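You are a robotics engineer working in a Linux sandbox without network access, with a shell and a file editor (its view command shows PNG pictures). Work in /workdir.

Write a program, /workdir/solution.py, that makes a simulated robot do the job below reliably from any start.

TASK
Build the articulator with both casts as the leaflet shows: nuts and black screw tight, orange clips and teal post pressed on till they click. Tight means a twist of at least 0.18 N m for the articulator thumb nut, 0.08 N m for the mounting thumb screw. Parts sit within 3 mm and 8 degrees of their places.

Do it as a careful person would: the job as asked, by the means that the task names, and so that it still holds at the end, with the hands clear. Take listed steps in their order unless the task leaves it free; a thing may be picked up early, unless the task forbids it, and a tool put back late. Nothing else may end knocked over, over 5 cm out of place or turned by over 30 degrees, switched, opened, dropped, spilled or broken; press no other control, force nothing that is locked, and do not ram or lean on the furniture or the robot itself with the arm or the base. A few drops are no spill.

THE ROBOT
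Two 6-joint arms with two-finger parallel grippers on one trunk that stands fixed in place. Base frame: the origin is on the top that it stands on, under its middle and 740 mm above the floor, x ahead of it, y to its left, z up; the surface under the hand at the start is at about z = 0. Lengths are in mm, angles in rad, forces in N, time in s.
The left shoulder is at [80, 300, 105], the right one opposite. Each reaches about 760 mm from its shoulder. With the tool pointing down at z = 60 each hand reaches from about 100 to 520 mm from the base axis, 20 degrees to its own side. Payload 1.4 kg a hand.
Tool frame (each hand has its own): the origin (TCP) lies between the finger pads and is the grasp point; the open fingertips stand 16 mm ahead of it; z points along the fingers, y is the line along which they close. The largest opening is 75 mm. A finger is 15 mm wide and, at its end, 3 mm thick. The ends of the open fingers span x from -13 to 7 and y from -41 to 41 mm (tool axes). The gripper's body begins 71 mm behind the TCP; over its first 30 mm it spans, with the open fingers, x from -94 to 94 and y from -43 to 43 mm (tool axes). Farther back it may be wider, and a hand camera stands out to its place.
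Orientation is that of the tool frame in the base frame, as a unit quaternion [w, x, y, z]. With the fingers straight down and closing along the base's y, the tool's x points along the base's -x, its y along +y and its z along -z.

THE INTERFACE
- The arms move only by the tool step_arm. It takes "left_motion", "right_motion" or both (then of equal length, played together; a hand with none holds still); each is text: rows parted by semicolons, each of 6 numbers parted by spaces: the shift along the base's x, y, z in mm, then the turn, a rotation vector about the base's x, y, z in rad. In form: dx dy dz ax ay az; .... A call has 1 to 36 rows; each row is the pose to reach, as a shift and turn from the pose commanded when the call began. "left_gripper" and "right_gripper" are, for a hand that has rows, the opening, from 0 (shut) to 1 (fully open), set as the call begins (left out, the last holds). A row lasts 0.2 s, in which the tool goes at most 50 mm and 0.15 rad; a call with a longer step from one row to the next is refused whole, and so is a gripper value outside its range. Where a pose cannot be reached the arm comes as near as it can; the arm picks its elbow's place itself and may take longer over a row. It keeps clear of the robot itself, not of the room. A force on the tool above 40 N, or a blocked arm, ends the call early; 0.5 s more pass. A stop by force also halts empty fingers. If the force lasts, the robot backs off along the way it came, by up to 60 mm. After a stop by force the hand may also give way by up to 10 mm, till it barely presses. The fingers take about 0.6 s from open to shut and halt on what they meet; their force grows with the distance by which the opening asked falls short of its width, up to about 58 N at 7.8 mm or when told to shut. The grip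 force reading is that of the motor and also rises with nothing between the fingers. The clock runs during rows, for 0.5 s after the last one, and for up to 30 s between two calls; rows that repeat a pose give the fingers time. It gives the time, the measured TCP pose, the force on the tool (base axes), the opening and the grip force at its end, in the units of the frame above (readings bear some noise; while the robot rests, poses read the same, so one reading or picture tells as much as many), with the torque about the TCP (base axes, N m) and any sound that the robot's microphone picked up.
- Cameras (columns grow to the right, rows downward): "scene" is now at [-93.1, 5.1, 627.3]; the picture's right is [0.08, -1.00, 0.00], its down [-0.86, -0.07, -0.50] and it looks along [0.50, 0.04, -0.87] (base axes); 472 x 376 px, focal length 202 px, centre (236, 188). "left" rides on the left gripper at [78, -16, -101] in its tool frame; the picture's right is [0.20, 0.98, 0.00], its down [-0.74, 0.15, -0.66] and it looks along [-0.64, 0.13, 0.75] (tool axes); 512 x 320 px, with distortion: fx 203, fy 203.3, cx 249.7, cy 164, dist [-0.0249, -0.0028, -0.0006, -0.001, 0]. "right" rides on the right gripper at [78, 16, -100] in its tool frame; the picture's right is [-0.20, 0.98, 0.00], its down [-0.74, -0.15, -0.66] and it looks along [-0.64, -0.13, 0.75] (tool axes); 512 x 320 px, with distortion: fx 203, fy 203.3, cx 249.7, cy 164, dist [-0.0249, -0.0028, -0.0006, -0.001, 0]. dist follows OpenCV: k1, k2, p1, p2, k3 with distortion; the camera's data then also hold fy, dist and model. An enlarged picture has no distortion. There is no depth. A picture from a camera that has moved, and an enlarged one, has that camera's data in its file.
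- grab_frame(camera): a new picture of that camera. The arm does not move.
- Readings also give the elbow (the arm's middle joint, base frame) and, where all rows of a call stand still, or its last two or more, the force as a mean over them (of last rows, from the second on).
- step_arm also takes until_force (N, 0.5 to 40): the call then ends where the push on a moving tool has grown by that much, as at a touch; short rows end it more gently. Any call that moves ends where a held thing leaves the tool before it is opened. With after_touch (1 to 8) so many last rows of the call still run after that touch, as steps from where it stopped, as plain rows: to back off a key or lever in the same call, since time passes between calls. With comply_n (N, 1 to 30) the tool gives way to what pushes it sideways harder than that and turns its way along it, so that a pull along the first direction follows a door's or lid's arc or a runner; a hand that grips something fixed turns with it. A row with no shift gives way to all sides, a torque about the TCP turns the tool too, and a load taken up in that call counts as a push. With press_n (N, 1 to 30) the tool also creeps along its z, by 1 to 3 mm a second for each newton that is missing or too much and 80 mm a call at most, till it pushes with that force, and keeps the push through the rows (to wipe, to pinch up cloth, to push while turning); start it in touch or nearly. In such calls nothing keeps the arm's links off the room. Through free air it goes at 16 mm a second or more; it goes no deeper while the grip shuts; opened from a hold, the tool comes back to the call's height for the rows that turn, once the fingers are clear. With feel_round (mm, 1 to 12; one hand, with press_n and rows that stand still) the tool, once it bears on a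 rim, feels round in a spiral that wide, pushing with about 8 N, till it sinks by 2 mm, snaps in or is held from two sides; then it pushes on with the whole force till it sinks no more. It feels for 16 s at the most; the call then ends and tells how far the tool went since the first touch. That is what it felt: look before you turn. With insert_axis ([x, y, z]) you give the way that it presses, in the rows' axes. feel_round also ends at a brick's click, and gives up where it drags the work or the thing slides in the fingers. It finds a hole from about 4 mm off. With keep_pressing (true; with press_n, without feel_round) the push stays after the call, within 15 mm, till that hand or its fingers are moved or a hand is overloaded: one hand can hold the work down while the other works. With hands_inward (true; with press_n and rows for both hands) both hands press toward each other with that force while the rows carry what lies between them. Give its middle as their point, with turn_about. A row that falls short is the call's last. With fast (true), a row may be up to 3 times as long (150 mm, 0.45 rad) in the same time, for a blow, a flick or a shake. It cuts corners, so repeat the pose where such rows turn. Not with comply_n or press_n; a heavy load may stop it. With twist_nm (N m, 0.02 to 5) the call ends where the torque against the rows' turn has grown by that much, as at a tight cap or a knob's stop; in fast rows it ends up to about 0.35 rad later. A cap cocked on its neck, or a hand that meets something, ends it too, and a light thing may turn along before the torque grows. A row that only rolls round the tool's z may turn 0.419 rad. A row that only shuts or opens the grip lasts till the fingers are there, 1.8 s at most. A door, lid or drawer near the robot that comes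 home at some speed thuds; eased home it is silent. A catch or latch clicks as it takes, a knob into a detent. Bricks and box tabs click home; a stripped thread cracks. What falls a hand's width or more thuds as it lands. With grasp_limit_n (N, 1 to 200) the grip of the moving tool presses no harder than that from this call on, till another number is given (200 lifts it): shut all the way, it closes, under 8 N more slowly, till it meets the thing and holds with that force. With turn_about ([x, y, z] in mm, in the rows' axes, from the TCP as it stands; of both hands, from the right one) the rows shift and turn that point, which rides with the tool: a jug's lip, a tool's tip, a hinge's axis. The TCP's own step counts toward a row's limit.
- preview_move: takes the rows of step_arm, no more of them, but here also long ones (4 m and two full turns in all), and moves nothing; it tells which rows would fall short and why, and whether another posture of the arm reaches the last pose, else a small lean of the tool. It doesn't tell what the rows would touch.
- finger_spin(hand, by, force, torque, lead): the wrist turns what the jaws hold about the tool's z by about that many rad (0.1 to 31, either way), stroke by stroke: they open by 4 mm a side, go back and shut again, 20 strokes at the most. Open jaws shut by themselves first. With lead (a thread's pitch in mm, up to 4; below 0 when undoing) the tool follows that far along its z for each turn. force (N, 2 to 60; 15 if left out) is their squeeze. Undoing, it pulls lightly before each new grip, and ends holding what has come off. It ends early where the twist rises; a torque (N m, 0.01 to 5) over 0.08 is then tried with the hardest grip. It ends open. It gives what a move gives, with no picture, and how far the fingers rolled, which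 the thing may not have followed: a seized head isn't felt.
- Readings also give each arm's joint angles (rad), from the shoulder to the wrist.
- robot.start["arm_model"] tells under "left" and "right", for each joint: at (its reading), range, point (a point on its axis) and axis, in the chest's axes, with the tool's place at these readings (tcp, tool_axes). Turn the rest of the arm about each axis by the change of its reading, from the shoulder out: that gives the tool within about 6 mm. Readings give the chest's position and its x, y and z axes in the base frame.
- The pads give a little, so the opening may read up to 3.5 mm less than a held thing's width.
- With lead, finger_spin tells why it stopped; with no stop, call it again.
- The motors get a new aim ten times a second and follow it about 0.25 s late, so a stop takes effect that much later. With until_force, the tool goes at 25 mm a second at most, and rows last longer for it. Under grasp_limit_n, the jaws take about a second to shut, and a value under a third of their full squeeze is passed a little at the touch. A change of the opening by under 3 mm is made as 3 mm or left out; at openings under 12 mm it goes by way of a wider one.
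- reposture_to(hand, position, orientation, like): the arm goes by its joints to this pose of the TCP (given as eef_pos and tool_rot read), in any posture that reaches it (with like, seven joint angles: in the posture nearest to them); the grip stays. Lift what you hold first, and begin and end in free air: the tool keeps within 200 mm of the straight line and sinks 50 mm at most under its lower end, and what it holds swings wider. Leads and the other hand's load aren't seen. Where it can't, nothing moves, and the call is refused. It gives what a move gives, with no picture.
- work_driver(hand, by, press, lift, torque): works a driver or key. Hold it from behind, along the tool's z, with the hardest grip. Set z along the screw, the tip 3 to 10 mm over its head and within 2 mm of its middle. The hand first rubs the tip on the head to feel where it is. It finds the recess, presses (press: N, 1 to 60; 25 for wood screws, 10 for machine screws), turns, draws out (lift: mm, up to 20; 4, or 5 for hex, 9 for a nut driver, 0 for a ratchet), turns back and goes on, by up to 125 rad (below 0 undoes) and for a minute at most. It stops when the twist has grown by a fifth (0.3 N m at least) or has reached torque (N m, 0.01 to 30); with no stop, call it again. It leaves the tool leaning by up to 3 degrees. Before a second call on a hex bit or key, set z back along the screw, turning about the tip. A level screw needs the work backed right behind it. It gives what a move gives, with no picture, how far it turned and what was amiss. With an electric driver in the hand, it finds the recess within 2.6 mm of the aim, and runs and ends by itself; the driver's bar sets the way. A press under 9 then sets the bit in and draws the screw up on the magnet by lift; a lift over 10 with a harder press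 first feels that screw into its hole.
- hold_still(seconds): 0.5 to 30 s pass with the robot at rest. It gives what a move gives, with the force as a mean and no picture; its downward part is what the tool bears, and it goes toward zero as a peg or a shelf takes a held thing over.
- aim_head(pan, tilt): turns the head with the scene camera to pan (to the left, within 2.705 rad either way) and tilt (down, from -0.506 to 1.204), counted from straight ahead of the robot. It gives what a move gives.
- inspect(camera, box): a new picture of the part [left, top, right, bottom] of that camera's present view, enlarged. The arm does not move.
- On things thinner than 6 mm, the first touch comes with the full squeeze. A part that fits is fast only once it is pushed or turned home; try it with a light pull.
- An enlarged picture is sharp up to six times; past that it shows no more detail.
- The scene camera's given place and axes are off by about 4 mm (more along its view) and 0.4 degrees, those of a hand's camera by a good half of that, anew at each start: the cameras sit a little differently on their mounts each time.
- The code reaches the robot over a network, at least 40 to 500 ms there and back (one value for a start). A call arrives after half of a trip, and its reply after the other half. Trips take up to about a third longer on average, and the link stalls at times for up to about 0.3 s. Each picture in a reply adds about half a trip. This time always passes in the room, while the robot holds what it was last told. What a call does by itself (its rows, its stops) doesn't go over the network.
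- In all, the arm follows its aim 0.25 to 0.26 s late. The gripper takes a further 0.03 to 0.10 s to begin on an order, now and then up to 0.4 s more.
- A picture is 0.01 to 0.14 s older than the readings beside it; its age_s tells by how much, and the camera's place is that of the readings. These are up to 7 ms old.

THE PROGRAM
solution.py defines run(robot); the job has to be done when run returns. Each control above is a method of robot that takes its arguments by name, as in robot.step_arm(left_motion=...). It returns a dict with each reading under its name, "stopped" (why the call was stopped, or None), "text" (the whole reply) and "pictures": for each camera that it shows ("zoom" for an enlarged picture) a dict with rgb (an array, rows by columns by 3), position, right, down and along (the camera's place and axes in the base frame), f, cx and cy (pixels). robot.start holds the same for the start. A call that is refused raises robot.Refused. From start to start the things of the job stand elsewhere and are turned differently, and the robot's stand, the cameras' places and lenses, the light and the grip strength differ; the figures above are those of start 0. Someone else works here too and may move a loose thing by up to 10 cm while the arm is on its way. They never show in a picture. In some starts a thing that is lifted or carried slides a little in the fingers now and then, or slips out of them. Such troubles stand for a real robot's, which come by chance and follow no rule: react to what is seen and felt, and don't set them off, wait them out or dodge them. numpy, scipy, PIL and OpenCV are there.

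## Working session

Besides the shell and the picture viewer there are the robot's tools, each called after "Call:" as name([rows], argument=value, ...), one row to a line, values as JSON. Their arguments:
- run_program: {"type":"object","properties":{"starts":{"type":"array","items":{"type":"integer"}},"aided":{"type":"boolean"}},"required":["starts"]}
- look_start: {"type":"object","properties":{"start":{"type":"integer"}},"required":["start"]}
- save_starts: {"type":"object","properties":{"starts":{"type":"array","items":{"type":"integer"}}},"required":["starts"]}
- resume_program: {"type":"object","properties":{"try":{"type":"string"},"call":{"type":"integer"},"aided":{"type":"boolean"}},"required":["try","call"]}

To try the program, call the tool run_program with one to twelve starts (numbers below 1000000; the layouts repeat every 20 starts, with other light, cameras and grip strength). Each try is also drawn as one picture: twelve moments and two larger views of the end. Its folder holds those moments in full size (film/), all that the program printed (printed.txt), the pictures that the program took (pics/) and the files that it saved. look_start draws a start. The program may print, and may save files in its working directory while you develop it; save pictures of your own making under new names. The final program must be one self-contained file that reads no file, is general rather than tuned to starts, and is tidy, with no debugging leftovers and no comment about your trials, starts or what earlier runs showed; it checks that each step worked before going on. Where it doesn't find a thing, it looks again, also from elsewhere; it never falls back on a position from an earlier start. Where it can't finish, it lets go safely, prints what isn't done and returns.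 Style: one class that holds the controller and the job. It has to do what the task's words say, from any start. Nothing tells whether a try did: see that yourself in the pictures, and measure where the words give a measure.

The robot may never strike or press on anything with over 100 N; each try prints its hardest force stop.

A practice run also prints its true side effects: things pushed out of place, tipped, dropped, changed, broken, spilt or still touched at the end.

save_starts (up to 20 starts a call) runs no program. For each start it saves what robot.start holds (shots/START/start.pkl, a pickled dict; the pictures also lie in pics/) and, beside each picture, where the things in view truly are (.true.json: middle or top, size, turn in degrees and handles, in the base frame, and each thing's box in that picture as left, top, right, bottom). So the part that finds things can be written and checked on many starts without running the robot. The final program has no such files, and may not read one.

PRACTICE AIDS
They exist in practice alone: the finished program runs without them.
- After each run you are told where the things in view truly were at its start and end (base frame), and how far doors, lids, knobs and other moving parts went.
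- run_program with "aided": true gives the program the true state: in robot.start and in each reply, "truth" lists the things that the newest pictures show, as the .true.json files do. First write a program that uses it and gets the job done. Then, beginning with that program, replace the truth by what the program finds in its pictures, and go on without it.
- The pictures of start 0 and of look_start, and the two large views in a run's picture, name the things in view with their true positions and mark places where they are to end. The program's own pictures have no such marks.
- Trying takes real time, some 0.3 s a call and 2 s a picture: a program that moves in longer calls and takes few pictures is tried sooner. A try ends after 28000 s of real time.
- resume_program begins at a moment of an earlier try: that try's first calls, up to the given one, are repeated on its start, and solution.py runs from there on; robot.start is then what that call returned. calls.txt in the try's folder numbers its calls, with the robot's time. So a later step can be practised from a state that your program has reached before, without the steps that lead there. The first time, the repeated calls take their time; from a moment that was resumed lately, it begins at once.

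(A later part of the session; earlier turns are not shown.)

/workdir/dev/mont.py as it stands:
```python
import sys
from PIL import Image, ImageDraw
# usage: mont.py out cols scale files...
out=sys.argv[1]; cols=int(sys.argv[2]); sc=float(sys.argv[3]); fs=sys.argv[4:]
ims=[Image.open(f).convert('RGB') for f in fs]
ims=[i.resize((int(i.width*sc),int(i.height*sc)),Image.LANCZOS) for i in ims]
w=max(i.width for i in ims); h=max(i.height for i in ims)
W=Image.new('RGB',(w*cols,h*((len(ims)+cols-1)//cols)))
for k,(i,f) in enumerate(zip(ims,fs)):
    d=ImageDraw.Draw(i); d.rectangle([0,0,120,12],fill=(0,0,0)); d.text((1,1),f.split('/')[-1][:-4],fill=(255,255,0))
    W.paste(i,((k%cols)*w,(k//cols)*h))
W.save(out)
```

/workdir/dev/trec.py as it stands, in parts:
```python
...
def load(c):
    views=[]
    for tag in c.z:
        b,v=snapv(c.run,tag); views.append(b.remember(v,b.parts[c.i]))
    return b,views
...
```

View /workdir/runs/043_start43/film.png

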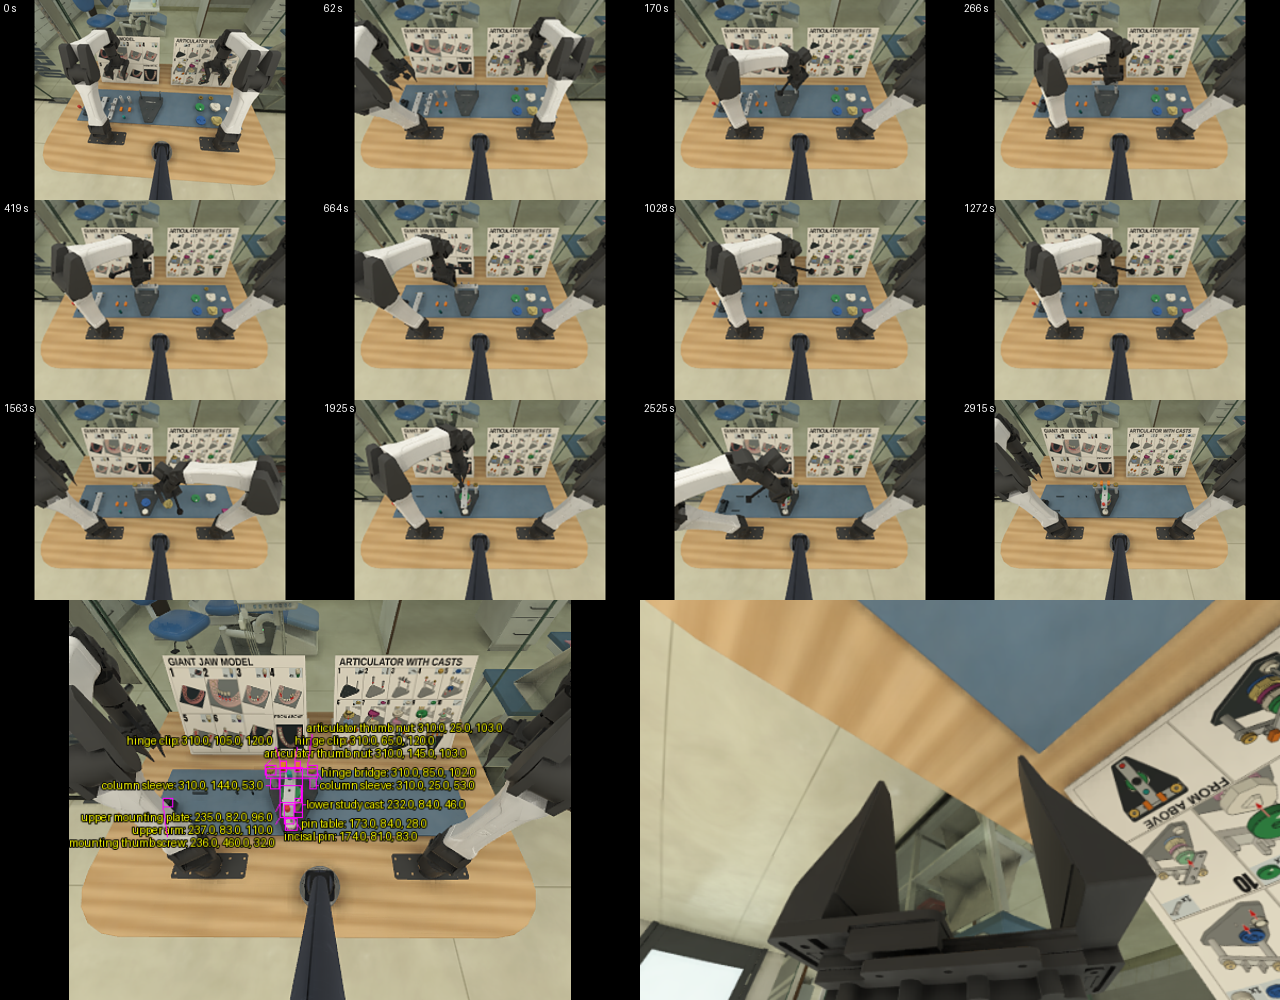

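```bash
cd /workdir && ls runs/043_start43 && ls runs/043_start43/pics | wc -l && ls runs/043_start43/pics | tail -3 && wc -l runs/043_start43/calls.txt && sed -n '880,884p' runs/043_start43/calls.txt | cut -c1-260; cat dev/pic.py; cat src/wrap.py
```

```text
calls.txt
film
film.png
pics
printed.txt
solution.py
1398
997_zoom.png
999_left.json
999_left.png
1428 runs/043_start43/calls.txt
880 1850.5 s inspect
881 1853.7 s step_arm
882 1854.2 s grab_frame
883 1854.9 s inspect
884 1858.2 s step_arm
import sys,glob,subprocess
# usage: pic.py run cols scale calls...  -> /tmp/o.png
d=glob.glob(f'/workdir/runs/{sys.argv[1]}*')[0]
fs=sorted(glob.glob(d+'/pics/*.png'),key=lambda f:int(f.split('/')[-1].split('_')[0]))
calls=[int(l.split()[0]) for l in open(d+'/calls.txt') if l.split()[-1] in('grab_frame','inspect')]
by=dict(zip(calls[::-1],fs[::-1]))
subprocess.run(['python3','/workdir/dev/mont.py','/tmp/o.png',sys.argv[2],sys.argv[3]]+[by[min(by,key=lambda k:abs(k-int(c)))] for c in sys.argv[4:]])


import pickle, base64, zlib, time, traceback
class Dev(Builder):
    def __init__(self, robot):
        self.n = 0; self.log = []; self.t = 0; self.nv = 0
        super().__init__(robot)
    def say(self, *a): print(f'[{self.n} {self.t:.0f}s]', *a)
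    def call(self, control, **kw):
        self.n += 1
        r = super().call(control, **kw)
        self.t = r.get('time', self.t)
        self.log.append((control, kw, {k: v for k, v in r.items() if LOG or k != 'pictures'}))
        odd = {k: v for k, v in r.items() if not k.startswith(('left_', 'right_', 'chest', 'head', 'time', 'text', 'pictures', 'truth')) and v and 'joints allow' not in k and k != 'stops so far'}
        for h in ('left', 'right'):
            F = r.get(h + '_wrist_force')
            if F is not None and h + '_motion' in kw and norm(np.array(F)) > 26: self.say('FORCE', h, F)
        if odd: self.say(control, {k: v for k, v in odd.items() if not k.startswith('stopped ')})
        return r
    def take_in(self, view):
        h = view.camera.parent; T0 = self.where(view.camera); kn = [t for t in self.things if t.known]
        held = h.held if h and h.held and h.held.parent is h else None
        if held: H0 = self.relative(held, h)[0]
        before = pickle.dumps(self.memory())
        ok = super().take_in(view)
        lost = [t.name for t in kn if not t.known]
        weak = [k for k, v in view.hits.items() if len(v) >= 40 and v.mean() < 0.55]
        if lost or not ok or weak:
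            pickle.dump(dict(pickle.loads(before), view={k: v.name if k == 'camera' else {} if k in ('hits', 'gradients') else np.uint8(v) if k == 'rgb' else v for k, v in vars(view).items() if k != 'image'}), open(f'snap_v{self.n}.pkl', 'wb'))
        if VERBOSE or lost or not ok or weak:
            self.say('  pic', view.camera.name[0], int(view.focal[0]), '' if ok else 'BAD', fmt(inverse(T0) @ self.where(view.camera)).round(1), sup(view), f'LOST {lost}' if lost else '',
                     f'inhand {fmt(inverse(H0) @ self.relative(held, h)[0]).round(1)}' if held else '')
        if OVERLAY or lost or not ok or weak: cv2.imwrite(f'ov_{self.n:04d}.jpg', overlay(self, view, 1.5)[..., ::-1])
        return ok
    def seek(self, view, thing):
        ok = super().seek(view, thing)
        if ok and (self.done or VERBOSE > 1): self.say('  found', thing.name, fmt(self.where(thing)).round(1))
        return ok
    def choose_grip(self, part, lies, seat):
        t = time.process_time(); g = super().choose_grip(part, lies, seat)
        if g.cost < np.inf:
            T = (seat if lies is None else lies) @ g.tool
            self.say('grip', part.name, g.hand.name, 'yaw', round(heading(T) / DEG % 360 - 180), 'tilt', round(180 - lean(T) / DEG), f'cost {g.cost:.1f} {time.process_time() - t:.1f}s', 'take' * (lies is not None), 'seat' * (seat is not None))
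        else: self.say('no grip', part.name, f'{time.process_time() - t:.1f}s')
        return g
    def changeover(self, part, seat):
        r = super().changeover(part, seat); self.say('changeover', round(r[0], 1), None if r[2] is None else fmt(r[2])); return r
    def grasp(self, part, grip):
        ok = super().grasp(part, grip); hand = grip.hand
        self.say('grasp', ok, hand.width, 'tool miss', self.relative(hand, part)[0][:3, 3] - grip.tool[:3, 3], 'at', fmt(self.where(part)).round(1))
        return ok
    def misfit(self, part, height=0.):
        r = super().misfit(part, height); T = self.where(part); place = self.seat(part, height) @ up(-height)
        self.say('  misfit', round(r[0], 2), (T[:3, 3] - place[:3, 3]).round(1), fmt(inverse(place) @ T)[3:].round(1))
        return r
    def press(self, part, hand):
        n = self.n; r = super().press(part, hand); self.say('PRESS', r, [l[2][hand.name + '_wrist_force'][2] for l in self.log[n - self.n:]]); return r
    def withdraw(self): self.snapshot('end'); super().withdraw()
    def straighten(self, *a):
        super().straighten(*a); self.say('arm', fmt(self.relative(self.upper_arm, self.base)[0]))
    def put_aside(self, hand): self.say('PUT ASIDE', hand.held.name, hand.width); super().put_aside(hand)
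    def turnover(self, part, *a):
        t = time.process_time(); c, g, w = r = super().turnover(part, *a)
        if g is None: self.say('NO TURNOVER'); self.snapshot(f'nt{self.n}')
        else:
            T = self.where(part) @ g.tool; U = w @ g.tool
            self.say('TURNOVER', part.name, f'cost {c:.0f}', g.hand.name, 'w', round(g.width), 'lean', round(lean(self.where(part)) / DEG), '->', round(lean(w) / DEG), 'tilts', round(180 - lean(T) / DEG), round(180 - lean(U) / DEG), 'to', w[:2, 3].round(), f'{time.process_time() - t:.0f}s')
        return r
    def recognise(self, views, part, point):
        r = super().recognise(views, part, point)
        self.say('RECOGNISE', part.name, len(views), point[:2].round(), *((f'score {r.score:.2f} share {self.colour_share(views, part, r.where):.2f}', apply(r.where, (part.kind.shape.low + part.kind.shape.high) / 2).round(), 'lean', round(lean(r.where) / DEG)) if r else ()))
        return r
    def remember(self, view, part):
        if hasattr(self.robot, 'step_arm'): self.nv += 1; self.keep(view, f'z{self.n}_{self.nv}')
        return super().remember(view, part)
    def keep(self, view, tag):
        pickle.dump(dict(self.memory(), view={k: v.name if k == 'camera' else {} if k in ('hits', 'gradients') else np.uint8(v) if k == 'rgb' else v for k, v in vars(view).items() if k != 'image'}), open(f'snap_{tag}.pkl', 'wb'))
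    def wiggle(self, *a): self.say('WIGGLE', a[-1]); super().wiggle(*a)
    def longest_stroke(self, *a):
        h, y = r = super().longest_stroke(*a); self.say('stroke', h.name, round(y[0] / DEG), round(y[-1] / DEG)); return r
    def turn_back(self, part, hand, yaws, opening):
        super().turn_back(part, hand, yaws, opening)
        self.say('  stroke: part z', round(self.relative(part, self.base)[0][2, 3], 1), 'tool off', (self.where(hand) - self.astride(part, 0))[:3, 3].round(1), 'base', fmt(self.where(self.base))[[0, 1, 5]])
    def tighten(self, part, hand, last):
        n = self.n; r = super().tighten(part, hand, last)
        L = [l[2] for l in self.log[n - self.n:] if l[0] == 'step_arm']
        self.say('  TIGHTEN', r, [l[hand.name + '_ft_torque'][2] for l in L], 'J6', round((L[-1][hand.name + '_joint angles'][6] - L[0][hand.name + '_joint angles'][6]) / DEG, 1), 'w', L[0][hand.name + '_gripper_width'], hand.width); return r
    def glide(self, hand, goal, *a, **kw):
        r = super().glide(hand, goal, *a, **kw)
        if hand.held and VERBOSE: self.say('  glide to z', round(goal[2, 3], 1), 'off', (self.where(hand) - goal)[:3, 3], (rotvec(self.where(hand) @ inverse(goal)) / DEG).round(1), 'F', self.log[-1][2].get(hand.name + '_wrist_force'))
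        return r
    def expect(self, thing, relative, *a):
        self.say('placed', thing.name, fmt(self.relative(thing, self.base)[0]), 'base', fmt(self.where(self.base)))
        super().expect(thing, relative, *a)
    def frames(self): return self.things + [self.head] + [f for h in self.hands for f in (h.foot, h.camera)]
    def refit(self, view, thing, *a):
        ok = super().refit(view, thing, *a); self.say('REFIT', thing.name, ok, sup(view), fmt(self.where(thing))); return ok
    def search(self, thing):
        if not thing.known: self.say('SEARCH', thing.name)
        super().search(thing)
    def snapshot(self, tag): pickle.dump(self.memory(), open(f'snap_{tag}.pkl', 'wb')); self.say('SNAP', tag)
    def memory(self):
        return dict(places=[(p.place, p.proud) for p in self.parts], stands=self.trestles, fallen=[t.fallen for t in self.things], n=self.n, done=self.done, state=self.state, spread=self.spread, colours=self.mat_colours,
                 frames=[(f.anchor, f.parent and f.parent.name, getattr(f, 'known', None)) for f in self.frames()],
                 hands=[{k: (v and v.name if k == 'held' else v) for k, v in vars(h).items() if k not in ('foot', 'camera', 'body', 'shapes', 'grip')} for h in self.hands])
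    def restore(self, s):
        by = {f.name: f for f in self.things + self.hands}; self.trestles = s.get('stands', [])
        for t, v in zip(self.things, s.get('fallen', [])): t.fallen = v
        self.n, self.done, self.state, self.spread, self.mat_colours = s['n'], s['done'], s['state'], s['spread'], s['colours']
        for f, (a, p, k) in zip(self.frames(), s['frames']): f.anchor, f.parent, f.known = a, by.get(p), k
        for p, (a, b) in zip(self.parts, s.get('places', [])): p.place, p.proud = a, b
        for h, d in zip(self.hands, s['hands']):
            vars(h).update(d); h.held = by.get(h.held); h.shapes = {}; h.body = self.gripper(h, h.width)
    def step(self, part):
        self.snapshot(self.done)
        if self.done >= STOP: raise StopIteration
        if not self.done: self.say('unknown', [t.name for t in self.things if not t.known])
        super().step(part)
def run(robot):
    if SNAP:
        real = robot
        class Proxy:
            start = pickle.loads(zlib.decompress(base64.b64decode(START)))
            def __getattr__(self, k): return getattr(real, k)
        robot = Proxy()
    pickle.dump({**robot.start, 'pictures': {c: {k: v for k, v in p.items() if k != 'rgb'} for c, p in robot.start['pictures'].items()}}, open('start.pkl', 'wb'))
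    b = Dev(robot)
    if SNAP: b.restore(pickle.loads(zlib.decompress(base64.b64decode(SNAP))))
    t = time.time()
    try: (EXPERIMENT or Dev.build)(b)
    except StopIteration: pass
    except Exception: print(traceback.format_exc()[-1500:]); b.snapshot('fail')
    print('real clock', time.strftime('%H:%M:%S'))
    print('real time', round(time.time() - t), 'cpu', round(time.process_time()))
    print(' ' * 2500); print('done', b.done)
    if LOG: pickle.dump(b.log, open('log.pkl', 'wb'))
```

```bash
cd /workdir && python3 dev/pic.py 043_start43 4 0.62 820 850 880 910 940 970 1000 1030 1060 1090 1120 1150 1180 1210 1240 1270; awk '{print $1,$2,$4}' runs/043_start43/calls.txt | awk 'NR%50==0' | tr '\n' ';'
```

```text
50 155.9 inspect;100 250.1 step_arm;150 348.0 step_arm;200 539.7 step_arm;250 668.8 grab_frame;300 771.4 step_arm;350 932.4 step_arm;400 1046.2 step_arm;450 1113.9 step_arm;500 1192.9 step_arm;550 1264.7 inspect;600 1329.2 grab_frame;650 1402.8 step_arm;700 1500.5 step_arm;750 1601.6 grab_frame;800 1700.0 grab_frame;850 1800.5 step_arm;900 1881.3 step_arm;950 1964.3 step_arm;1000 2060.5 step_arm;1050 2195.5 inspect;1100 2297.5 step_arm;1150 2391.2 grab_frame;1200 2484.9 inspect;1250 2581.4 step_arm;1300 2674.8 grab_frame;1350 2770.1 inspect;1400 2867.2 inspect;
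```

View /tmp/o.png

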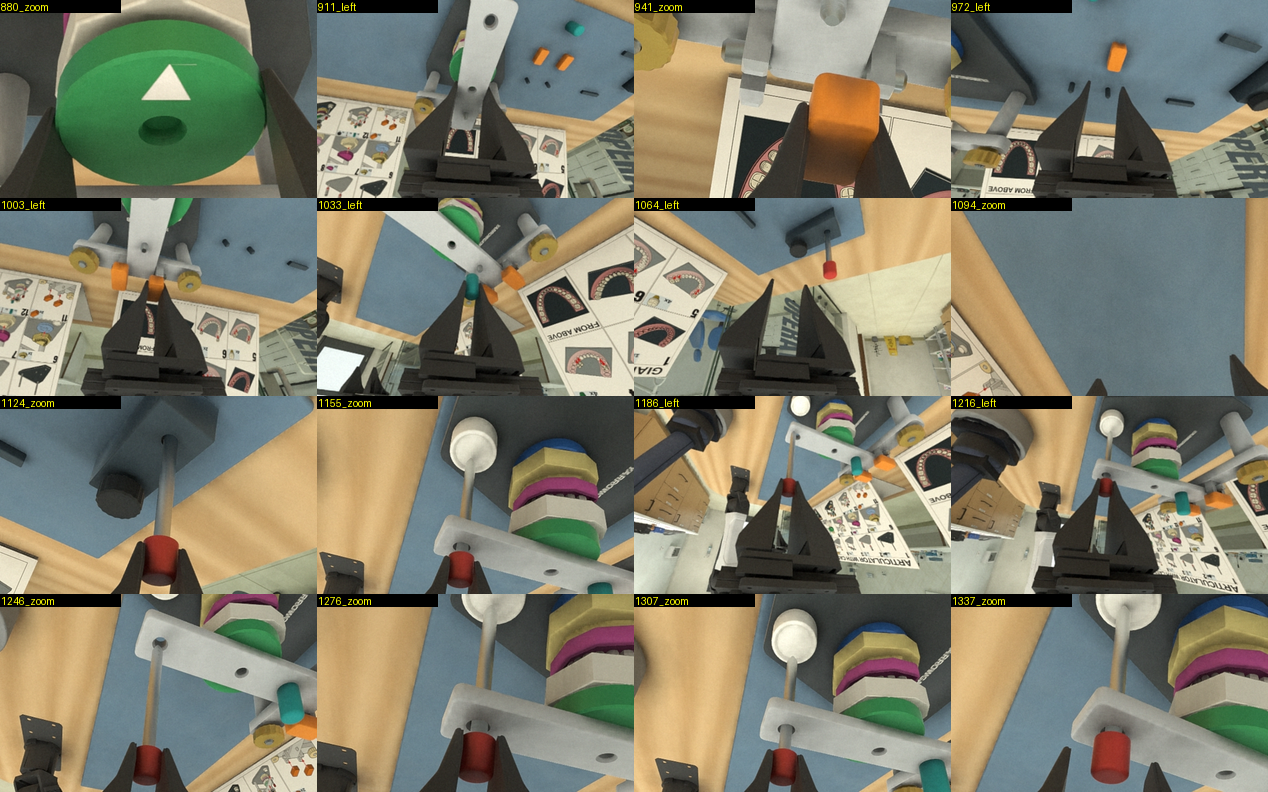

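```bash
cd /workdir && ls runs/043_start43/pics | grep png | sort -n | awk -F_ '$1>=1122 && $1<=1200' | tr '\n' ' '; python3 dev/mont.py /tmp/o.png 4 0.75 $(ls runs/043_start43/pics | grep zoom.png | sort -n | awk -F_ '$1>=1128 && $1<=1176 {print "runs/043_start43/pics/"$0}')
```

```text
1123_left.png 1124_zoom.png 1127_left.png 1128_zoom.png 1130_left.png 1131_zoom.png 1133_left.png 1134_zoom.png 1136_left.png 1137_zoom.png 1139_left.png 1140_zoom.png 1142_left.png 1143_zoom.png 1146_left.png 1147_zoom.png 1148_left.png 1149_zoom.png 1151_left.png 1152_zoom.png 1154_left.png 1155_zoom.png 1157_left.png 1158_zoom.png 1160_left.png 1161_zoom.png 1163_left.png 1164_zoom.png 1167_left.png 1168_zoom.png 1171_left.png 1172_zoom.png 1175_left.png 1176_zoom.png 1178_left.png 1179_zoom.png 1182_left.png 1183_zoom.png 1186_left.png 1187_zoom.png 1189_left.png 1190_zoom.png 1192_left.png 1193_zoom.png 1195_left.png 1196_zoom.png 1198_left.png 1199_zoom.png 1200_left.png 
```

View /tmp/o.png

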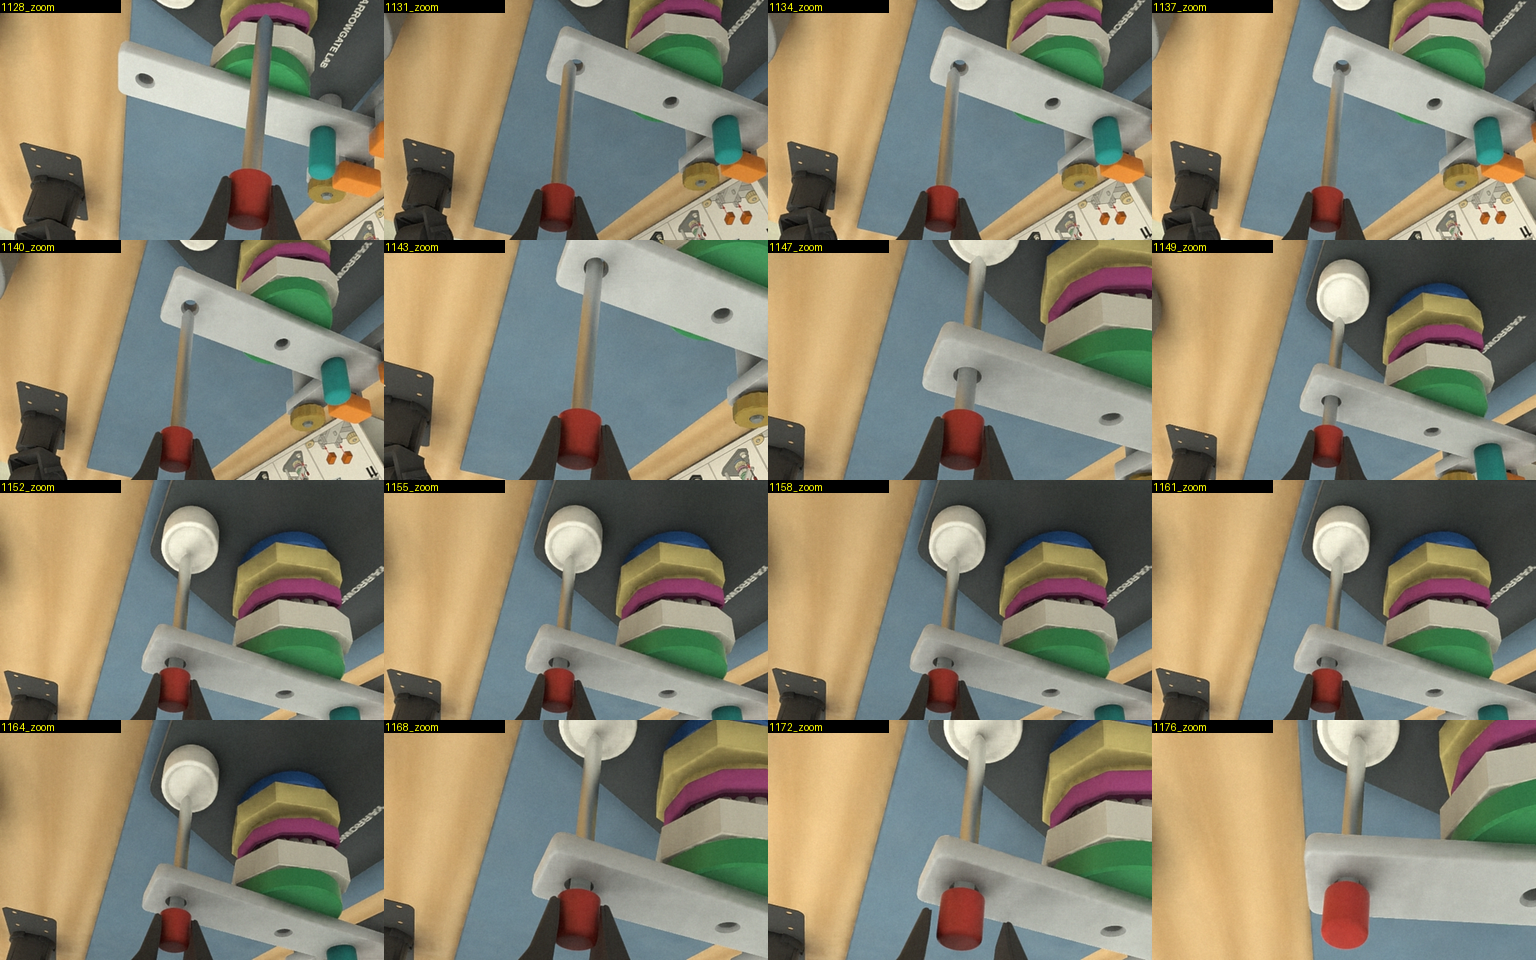

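```bash
cd /workdir && python3 dev/mont.py /tmp/o.png 6 0.5 $(ls runs/043_start43/pics | grep png | sort -n | awk -F_ '$1>=1052 && $1<=1128 {print "runs/043_start43/pics/"$0}')
```

```text
(no output)
```

View /tmp/o.png

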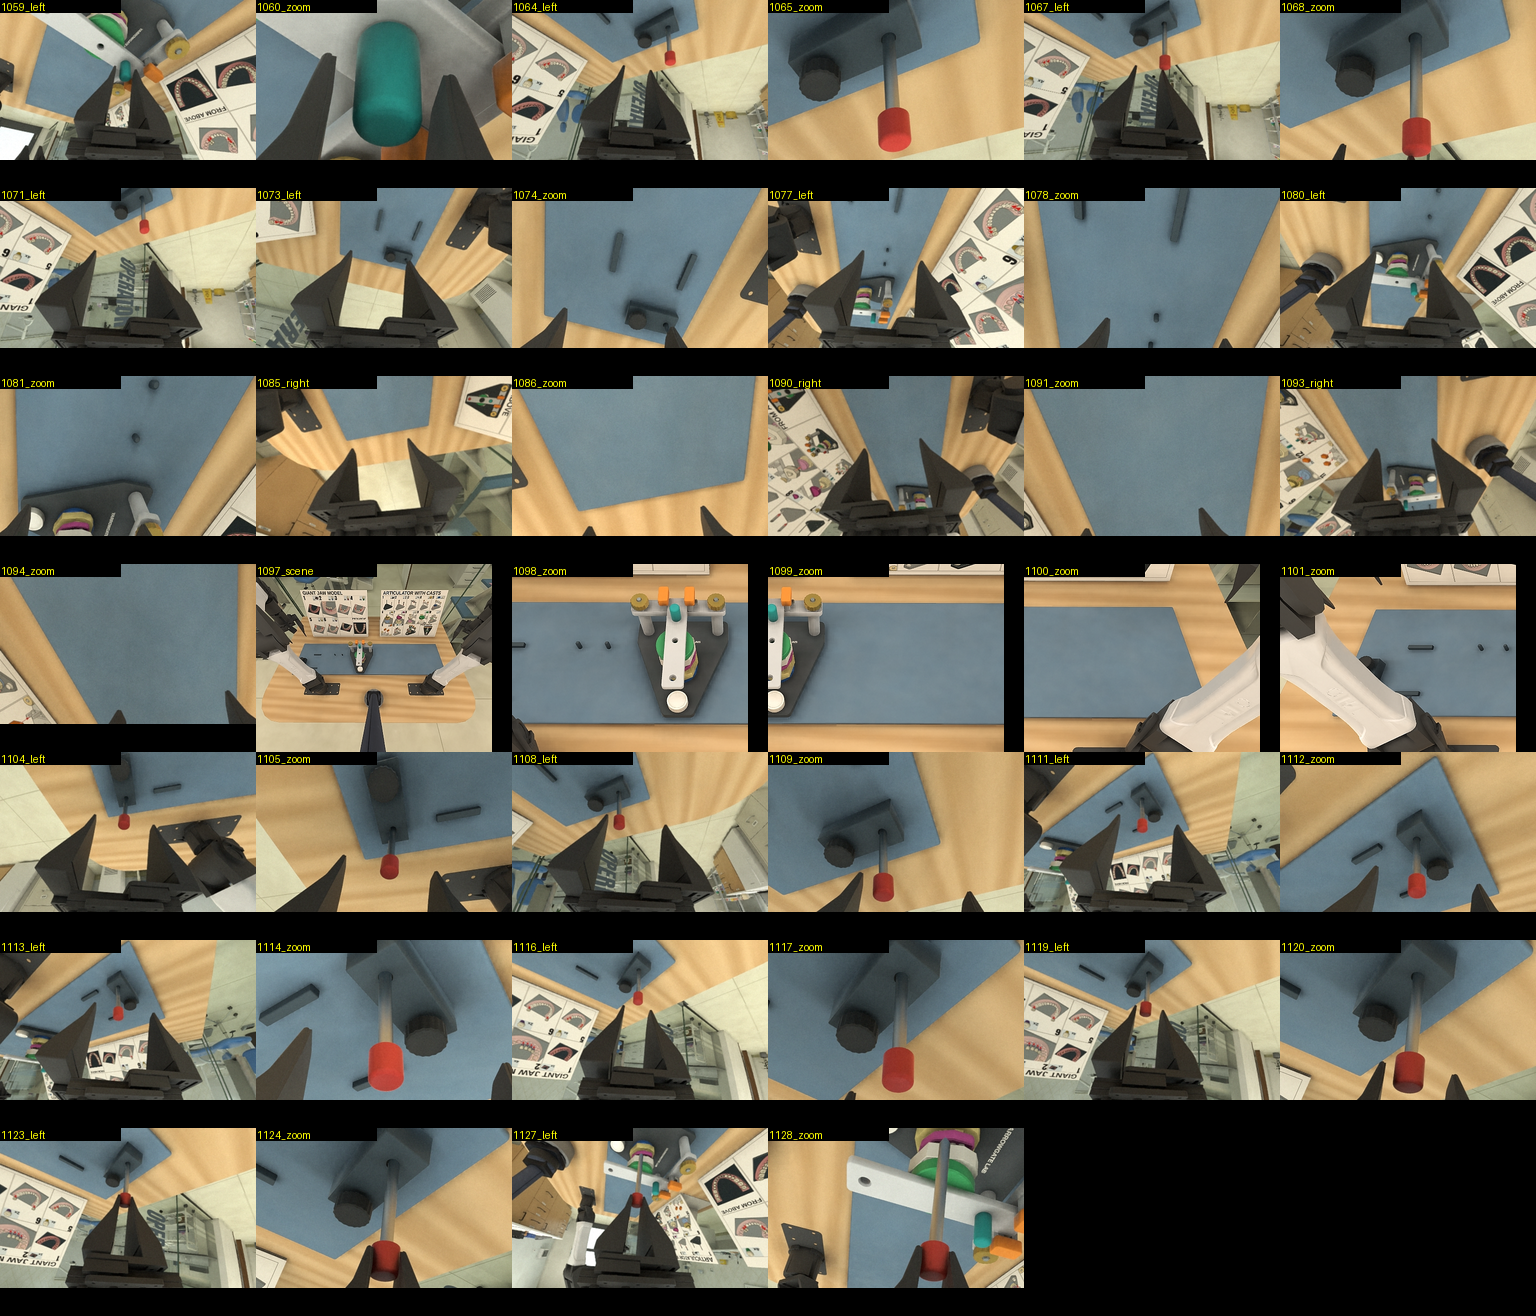

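```bash
cd /workdir && cat dev/make.py; cat src/dbg.py | head -40; cat dev/lg.sh; cat dev/sum.sh
```

```text
import os,sys,pickle,zlib,base64,argparse,re
a=argparse.ArgumentParser(); a.add_argument('--snap'); a.add_argument('--stop',type=int,default=99); a.add_argument('-v',type=int,default=0); a.add_argument('--ov',type=int,default=0); a.add_argument('--log',type=int,default=0); a.add_argument('--exp'); a.add_argument('--final',action='store_true'); a=a.parse_args()
R=lambda n:open(f'/workdir/src/{n}.py').read()
src=''.join(map(R,('geo','kit','see','act')))
if a.final: src+=R('end')
else:
    z=lambda o:base64.b64encode(zlib.compress(pickle.dumps(o))).decode(); snap=start=None
    if a.snap:
        run,tag=a.snap.split(':'); import glob; d=glob.glob(f'/workdir/runs/{run}*')[0]; s=pickle.load(open(f'{d}/snap_{tag}.pkl','rb')); snap=z(s); print(d,'call',s['n'])
        st=pickle.load(open(f'/workdir/shots/{d.split("start")[-1]}/start.pkl' if not os.path.exists(d+'/start.pkl') else d+'/start.pkl','rb'))
        for p in st['pictures'].values(): p.pop('rgb',0)
        start=z(st)
    src+=R('dbg')+R('wrap')+f'\nEXPERIMENT=None\nVERBOSE={a.v}\nOVERLAY={a.ov}\nLOG={a.log}\nSTOP={a.stop}\nSNAP={snap!r}\nSTART={start!r}\n'
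    if a.exp: src+=R(a.exp)+'\nEXPERIMENT=experiment\n'
open('/workdir/solution.py','w').write(src); compile(src,'s','exec')


np.set_printoptions(precision=2, suppress=True, linewidth=220)
def overlay(b, view, sc=2):
    im = cv2.resize(view.rgb.astype(np.uint8), None, fx=sc, fy=sc, interpolation=cv2.INTER_CUBIC)
    for l in b.outlines(view, b.shown(), 5, True):
        for u in (project(view, l.points) + .5) * sc - .5:
            cv2.circle(im, (int(round(u[0] * 8)), int(round(u[1] * 8))), 7, (255, 0, 0), -1, cv2.LINE_AA, 3)
    return im
def tile(ims, cols, out):
    w = max(i.shape[1] for i in ims); h = max(i.shape[0] for i in ims)
    W = np.zeros((h * ((len(ims) + cols - 1) // cols), w * cols, 3), np.uint8)
    for k, i in enumerate(ims): W[k // cols * h:k // cols * h + i.shape[0], k % cols * w:k % cols * w + i.shape[1]] = i
    cv2.imwrite(out, W[..., ::-1])
def fmt(T): return np.r_[T[:3, 3], rotvec(T) / DEG]
def short(n): return n.split()[0][:3] + (n[n.index('(') + 1:-1] if '(' in n else '')
def sup(view): return ' '.join(f'{short(k)}:{int(100*v)}' for k, v in ((k, v.mean()) for k, v in view.hits.items() if len(v) >= 14))
#!/bin/bash
# usage: lg.sh run_glob [from] [to]
grep -v "  pic \|stroke: part\|SNAP\|^ *$" runs/$1*/printed.txt | awk -v a=${2:-0} -v b=${3:-99999} '{n=substr($1,2)+0; if (substr($1,1,1)!="[") n=last; last=n; if (n>=a && n<=b) print}' | sed -e "s/hand out of reach, approached as far as the arm can/OOR/; s/; the commanded pose is now the measured one//; s/  */ /g" | cut -c1-${W:-190}
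#!/bin/bash
for d in runs/$1*; do echo "== $d"; f=$d/printed.txt
echo "press: $(grep -c 'PRESS True' $f)/$(grep -c 'PRESS' $f) snaps: $(grep -c "'heard': 'snap'" $f) tight: $(grep 'TIGHTEN' $f | sed -E 's/.*TIGHTEN (T|F)[a-z]* \[.* ([-0-9.]+), ([-0-9.]+)\] J6.*/\1 \2 \3;/' | tr '\n' ' ')"
grep -E "Trying|Giving|FORCE|SEARCH|PUT ASIDE|TURNOVER|WIGGLE|grasp False|REFIT|out of reach|passed its limit|heard|LOST|changeover" $f | grep -v "'heard': 'snap'" | sed -E 's/pic .*LOST/LOST/; s/  +/ /g' | cut -c1-${W:-110}; done
```

```bash
cd /workdir && python3 dev/make.py -v 1
```

```text
(no output)
```

Call:
run_program(starts=[43], aided=true)

```text
start 43: the program ran to its end; ended at 2203 s after 968 calls; force stops 0; side effects: none; picture: runs/044_start43/film.png
truly, at the start (base frame, mm): column sleeve middle [286.0, 215.0, 39.0], turned -90.0 degrees; column sleeve middle [286.0, 265.0, 39.0], turned -90.0 degrees; hinge bridge middle [233.0, 315.0, 26.0], turned 0.0 degrees; pin table middle [266.0, -395.0, 14.0], turned -90.0 degrees; lower mounting plate middle [186.0, -220.0, 16.0], turned -90.0 degrees; lower study cast middle [184.0, -310.0, 22.0], turned -90.0 degrees; upper study cast middle [270.0, -315.0, 25.0], turned -90.0 degrees; upper mounting plate middle [274.0, -225.0, 14.0], turned -90.0 degrees; upper arm middle [236.0, 385.0, 23.0], turned -90.0 degrees; incisal pin middle [191.0, 460.0, 56.0], turned -90.0 degrees; articulator thumb nut middle [344.0, -240.0, 16.0], turned -90.0 degrees; hinge clip middle [231.0, 210.0, 15.0], turned -90.0 degrees; articulator thumb nut middle [344.0, -305.0, 16.0], turned -90.0 degrees; hinge clip middle [231.0, 262.0, 15.0], turned -90.0 degrees; rest post middle [176.0, 230.0,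 22.0], turned -90.0 degrees; jaw leaflet middle [551.0, 255.0, 133.0], turned -90.0 degrees
truly, at the end (base frame, mm): column sleeve middle [311.0, 26.0, 53.0], turned -123.0 degrees; column sleeve middle [311.0, 146.0, 53.0], turned -123.0 degrees; hinge bridge middle [310.0, 86.0, 102.0], turned -90.0 degrees; pin table middle [175.0, 85.0, 28.0], turned -60.0 degrees; lower mounting plate middle [237.0, 86.0, 30.0], turned -90.0 degrees; lower study cast middle [233.0, 86.0, 46.0], turned -90.0 degrees; wax bite middle [233.0, 86.0, 61.0], turned -92.0 degrees; upper study cast middle [234.0, 86.0, 78.0], turned -92.0 degrees; upper mounting plate middle [238.0, 86.0, 96.0], turned -92.0 degrees; upper arm middle [238.0, 85.0, 110.0], turned -90.0 degrees; incisal pin middle [174.0, 85.0, 83.0], turned 135.0 degrees; articulator thumb nut middle [311.0, 26.0, 103.0], turned -55.0 degrees; hinge clip middle [311.0, 66.0, 120.0], turned -89.0 degrees; articulator thumb nut middle [310.0, 146.0, 103.0], turned -41.0 degrees; hinge clip middle [310.0, 106.0, 120.0], turned -89.0 degrees; mounting thumb screw middle [237.0, 85.0, 112.0], turned -121.0 degrees
                                                                                                                                                                                                                                                                                                                                                                                                                                                                                                                                                                                                                                                                                                                                                                                                                                                                                                                                                                                                                                                                                                                                                                                                                                                              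                                                                                                                                                                                                                                                                                                                                                                                                                                                                                                                                                                                                                                                                                                                                                                                                                                                                                                                                                                                                                                                                                                                                                                                                                                                                                                                             
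done 17
```

```bash
cd /workdir; f=runs/044_start43/printed.txt; grep -n "incisal\|inc16\|unknown" $f | cut -c1-230 | head -24; grep SNAP $f | tr '\n' ' '; python3 - <<'E'
import glob,json,numpy as np
def L(d):
    fs=sorted(glob.glob(d+'/pics/*.json'),key=lambda f:int(f.split('/')[-1].split('_')[0]))
    return [(f.split('/')[-1],json.load(open(f))) for f in fs if 'true' not in f]
a,b=L('runs/043_start43'),L('runs/044_start43')
print(a[5][1].keys())
for (n,x),(m,y) in list(zip(a,b))[:40]:
    k='position' if 'position' in x else list(x)[0]
    print(n,m,np.round(np.subtract(x[k],y[k]),2),end=' | ')
E
```

```text
6:[10 21s]   pic l 203  [10.5  2.2 -0.7  1.9 -4.3  1.9] mat:99 bas:90 sle1:96 sle2:100 bri3:86 cli13:90 cli14:100 inc16:85 lef:100  
12:[20 58s]   pic l 203  [-0.1 -1.  -1.5  0.3 -0.1 -0.1] mat:100 bri3:91 upp12:84 inc16:72 lef:100  
13:[21 58s]   pic l 408  [-0.2 -0.2 -0.3 -0.1  0.   0. ] mat:100 bri3:91 upp12:88 inc16:59 lef:100  
23:[37 114s] unknown ['holder', 'thumb screw (17)']
85:[101 233s]   pic l 203  [-0.  -0.1 -0.4  0.1 -0.1  0.1] mat:93 bas:95 sle2:94 bri3:86 upp12:87 cli13:92 cli14:80 inc16:71 lef:91  
87:[104 238s]   pic l 203  [-0.3 -0.2 -0.5  0.2 -0.1  0. ] mat:80 bas:62 bri3:86 upp12:95 cli13:100 cli14:97 inc16:11 lef:91  
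89:[108 245s]   pic l 203  [ 0.  -0.4 -0.4  0.2 -0.   0.1] mat:82 bas:48 bri3:90 upp12:94 cli13:100 cli14:100 inc16:0  inhand [ 0.9  0.8  0.2 -0.2 -0.2  0.3]
122:[145 324s]   pic r 203  [ 0.5 -0.8  0.2 -0.  -0.1 -0.2] mat:90 bas:42 sle2:95 bri3:89 thu4:72 upp12:92 cli13:95 cli14:100 pos15:100 inc16:78  inhand [ 0.1  0.   0.   0.1 -0.1 -0.1]
125:[148 328s]   pic r 203  [-0.3 -0.   0.4 -0.   0.   0.1] mat:90 bas:88 sle2:100 bri3:94 thu4:74 upp12:93 cli13:95 cli14:94 pos15:100 inc16:68  inhand [ 0.   0.  -0.   0.1 -0.  -0.1]
129:[151 333s]   pic r 203  [-0.7  0.7  0.1 -0.2 -0.1  0. ] mat:93 bas:88 sle2:96 bri3:88 thu4:76 upp12:89 cli13:95 cli14:100 pos15:100 inc16:78  inhand [ 0.   0.  -0.1  0.   0.  -0.1]
132:[155 338s]   pic r 203  [-0.2 -0.2  0.3  0.   0.1 -0.1] mat:91 bas:90 sle2:95 bri3:86 thu4:81 upp12:92 cli13:91 cli14:100 pos15:100 inc16:69 rig:100  
197:[281 702s]   pic r 203  [-1.   0.2 -0.1 -0.  -0.2  0. ] mat:97 bas:92 sle1:100 sle2:94 bri3:79 thu5:86 upp12:74 cli13:100 cli14:100 pos15:100 inc16:81  inhand [ 0.1  0.  -0.   0.1 -0.2 -0.7]
200:[284 706s]   pic r 203  [-0.5 -0.2  0.2  0.  -0.1  0. ] mat:98 bas:95 sle1:100 sle2:93 bri3:75 thu5:81 upp12:78 cli13:100 cli14:100 pos15:93 inc16:76  inhand [ 0.1  0.  -0.1  0.1 -0.2 -0. ]
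203:[287 710s]   pic r 203  [-0.1 -0.1  0.2 -0.  -0.   0.1] mat:97 bas:92 sle1:100 sle2:93 bri3:76 thu5:83 upp12:78 cli13:93 cli14:100 pos15:100 inc16:73  inhand [ 0.1  0.  -0.   0.1 -0.1 -0.2]
207:[290 715s]   pic r 203  [-0.6  0.  -0.1 -0.  -0.1  0.1] mat:96 bas:93 sle1:100 sle2:94 bri3:83 thu5:71 upp12:77 cli13:100 cli14:100 pos15:100 inc16:70  inhand [-0.  -0.  -0.1  0.  -0.2 -0. ]
210:[294 720s]   pic r 203  [-0.3 -0.1  0.   0.  -0.  -0.1] mat:97 bas:93 sle1:100 sle2:94 bri3:80 thu5:86 upp12:77 cli13:100 cli14:100 pos15:100 inc16:74 rig:95  
408:[559 1362s]   pic r 203  [ 0.3 -0.5 -0.4  0.1 -0.1  0.1] mat:97 bas:100 upp10:100 inc16:94  inhand [ 0.3  0.7  0.6 -0.   0.3  0.2]
411:[563 1373s]   pic r 203  [ 0.1 -0.  -0.5  0.1 -0.1 -0. ] mat:98 bas:88 sle1:96 bri3:89 thu4:95 thu5:91 low6:88 pin7:97 low8:100 wax9:92 upp10:82 upp12:71 pos15:100 inc16:72  inhand [ 0.   0.1 -0.   0.4 -0.3  0. ]
414:[566 1378s]   pic r 203  [ 0.   0.1 -0.3  0.  -0.1  0.1] mat:98 bas:89 sle1:90 bri3:72 thu4:80 thu5:82 low6:94 pin7:100 low8:100 wax9:96 upp10:83 upp12:71 pos15:93 inc16:75  inhand [-0.   0.  -0.   0.4 -0.2 -0. ]
418:[569 1382s]   pic r 203  [ 0.5  0.4 -0.4 -0.1  0.   0. ] mat:98 bas:89 sle1:100 bri3:91 thu4:90 thu5:88 low6:94 pin7:100 low8:96 wax9:88 upp10:91 upp12:95 pos15:100 inc16:71  inhand [ 0.  -0.  -0.   0.3 -0.2 -0. ]
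453:[606 1458s]   pic l 203  [ 0.2 -0.4 -0.4  0.2 -0.1  0.1] mat:96 upp12:86 cli13:94 cli14:96 inc16:82 lef:93  
454:[607 1458s]   pic l 329  [ 0. -0.  0.  0. -0. -0.] mat:93 upp12:95 inc16:58 lef:95  
455:[609 1462s]   pic l 203  [ 0.3 -0.2 -0.7  0.2  0.2 -0. ] mat:91 upp12:82 cli14:100 inc16:79 lef:85  
456:[610 1462s]   pic l 284  [ 0. -0.  0.  0. -0. -0.] mat:76 upp12:96 inc16:52 lef:95  
[37 114s] SNAP 0 [70 171s] SNAP 1 [98 222s] SNAP 2 [129 279s] SNAP 3 [266 661s] SNAP 4 [406 1059s] SNAP 5 [444 1136s] SNAP 6 [472 1191s] SNAP 7 [516 1279s] SNAP 8 [548 1338s] SNAP 9 [574 1387s] SNAP 10 [602 1440s] SNAP 11 [631 1496s] SNAP 12 [662 1549s] SNAP 13 [692 1599s] SNAP 14 [722 1651s] SNAP 15 [762 1724s] SNAP 16 [965 2186s] SNAP end dict_keys(['position', 'right', 'down', 'along', 'f', 'cx', 'cy', 'age_s'])
000_left.json 000_left.json [0. 0. 0.] | 000_scene.json 000_scene.json [0. 0. 0.] | 000_right.json 000_right.json [0. 0. 0.] | 002_scene.json 002_scene.json [-0.1  0.  -0.1] | 003_scene.json 003_scene.json [-0.1  0.  -0.1] | 004_zoom.json 004_zoom.json [-0.1  0.  -0.1] | 005_zoom.json 005_zoom.json [-0.1  0.  -0.1] | 007_zoom.json 007_zoom.json [-0.1  0.  -0.1] | 008_zoom.json 008_zoom.json [-0.1  0.  -0.1] | 013_left.json 012_left.json [-1.   0.4  0.1] | 014_zoom.json 014_zoom.json [-1.   0.4  0.1] | 017_left.json 017_left.json [0.4 0.1 0. ] | 018_zoom.json 018_zoom.json [0.4 0.1 0. ] | 021_left.json 021_left.json [-0.8 -0.5  0.3] | 022_zoom.json 022_zoom.json [-0.9 -0.5  0.3] | 027_left.json 027_left.json [-1.4  0.7  0.9] | 028_zoom.json 028_zoom.json [-1.4  0.7  0.9] | 034_right.json 034_right.json [-0.4 -1.2  0.3] | 035_zoom.json 035_zoom.json [-0.4 -1.2  0.3] | 038_right.json 038_right.json [-0.9  0.  -0.3] | 039_zoom.json 039_zoom.json [-0.9  0.  -0.3] | 042_right.json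 042_right.json [ 1.1 -0.2 -0.7] | 043_zoom.json 043_zoom.json [ 1.1 -0.2 -0.7] | 047_right.json 048_right.json [ 0.4 -1.  -0.6] | 052_left.json 049_zoom.json [-99.  533.1 -91.4] | 053_zoom.json 054_left.json [-1.1  2.2 -1.2] | 055_left.json 055_zoom.json [  0.1   0.4 -42.5] | 056_zoom.json 057_left.json [-0.3  1.6 -0.8] | 060_left.json 058_zoom.json [-1.1  0.3 -4.9] | 061_zoom.json 062_left.json [0.2 1.  0.1] | 065_left.json 063_zoom.json [  39.  -136.7  107.1] | 066_zoom.json 067_left.json [-0.1 -1.8 -0.8] | 069_left.json 068_zoom.json [-0.4 -0.5  2.2] | 070_zoom.json 071_left.json [-0.2  0.8  1.8] | 072_left.json 072_zoom.json [ -0.4   1.1 -10.4] | 073_zoom.json 074_left.json [ -1.   -0.2 -11.9] | 076_left.json 075_zoom.json [ -1.9  -1.3 -94.1] | 077_zoom.json 078_left.json [ -1.7  -2.  -94.8] | 080_left.json 079_zoom.json [ -2.1  -2.1 -94.5] | 081_zoom.json 081_left.json [ -2.   -1.6 -83. ] | 
```

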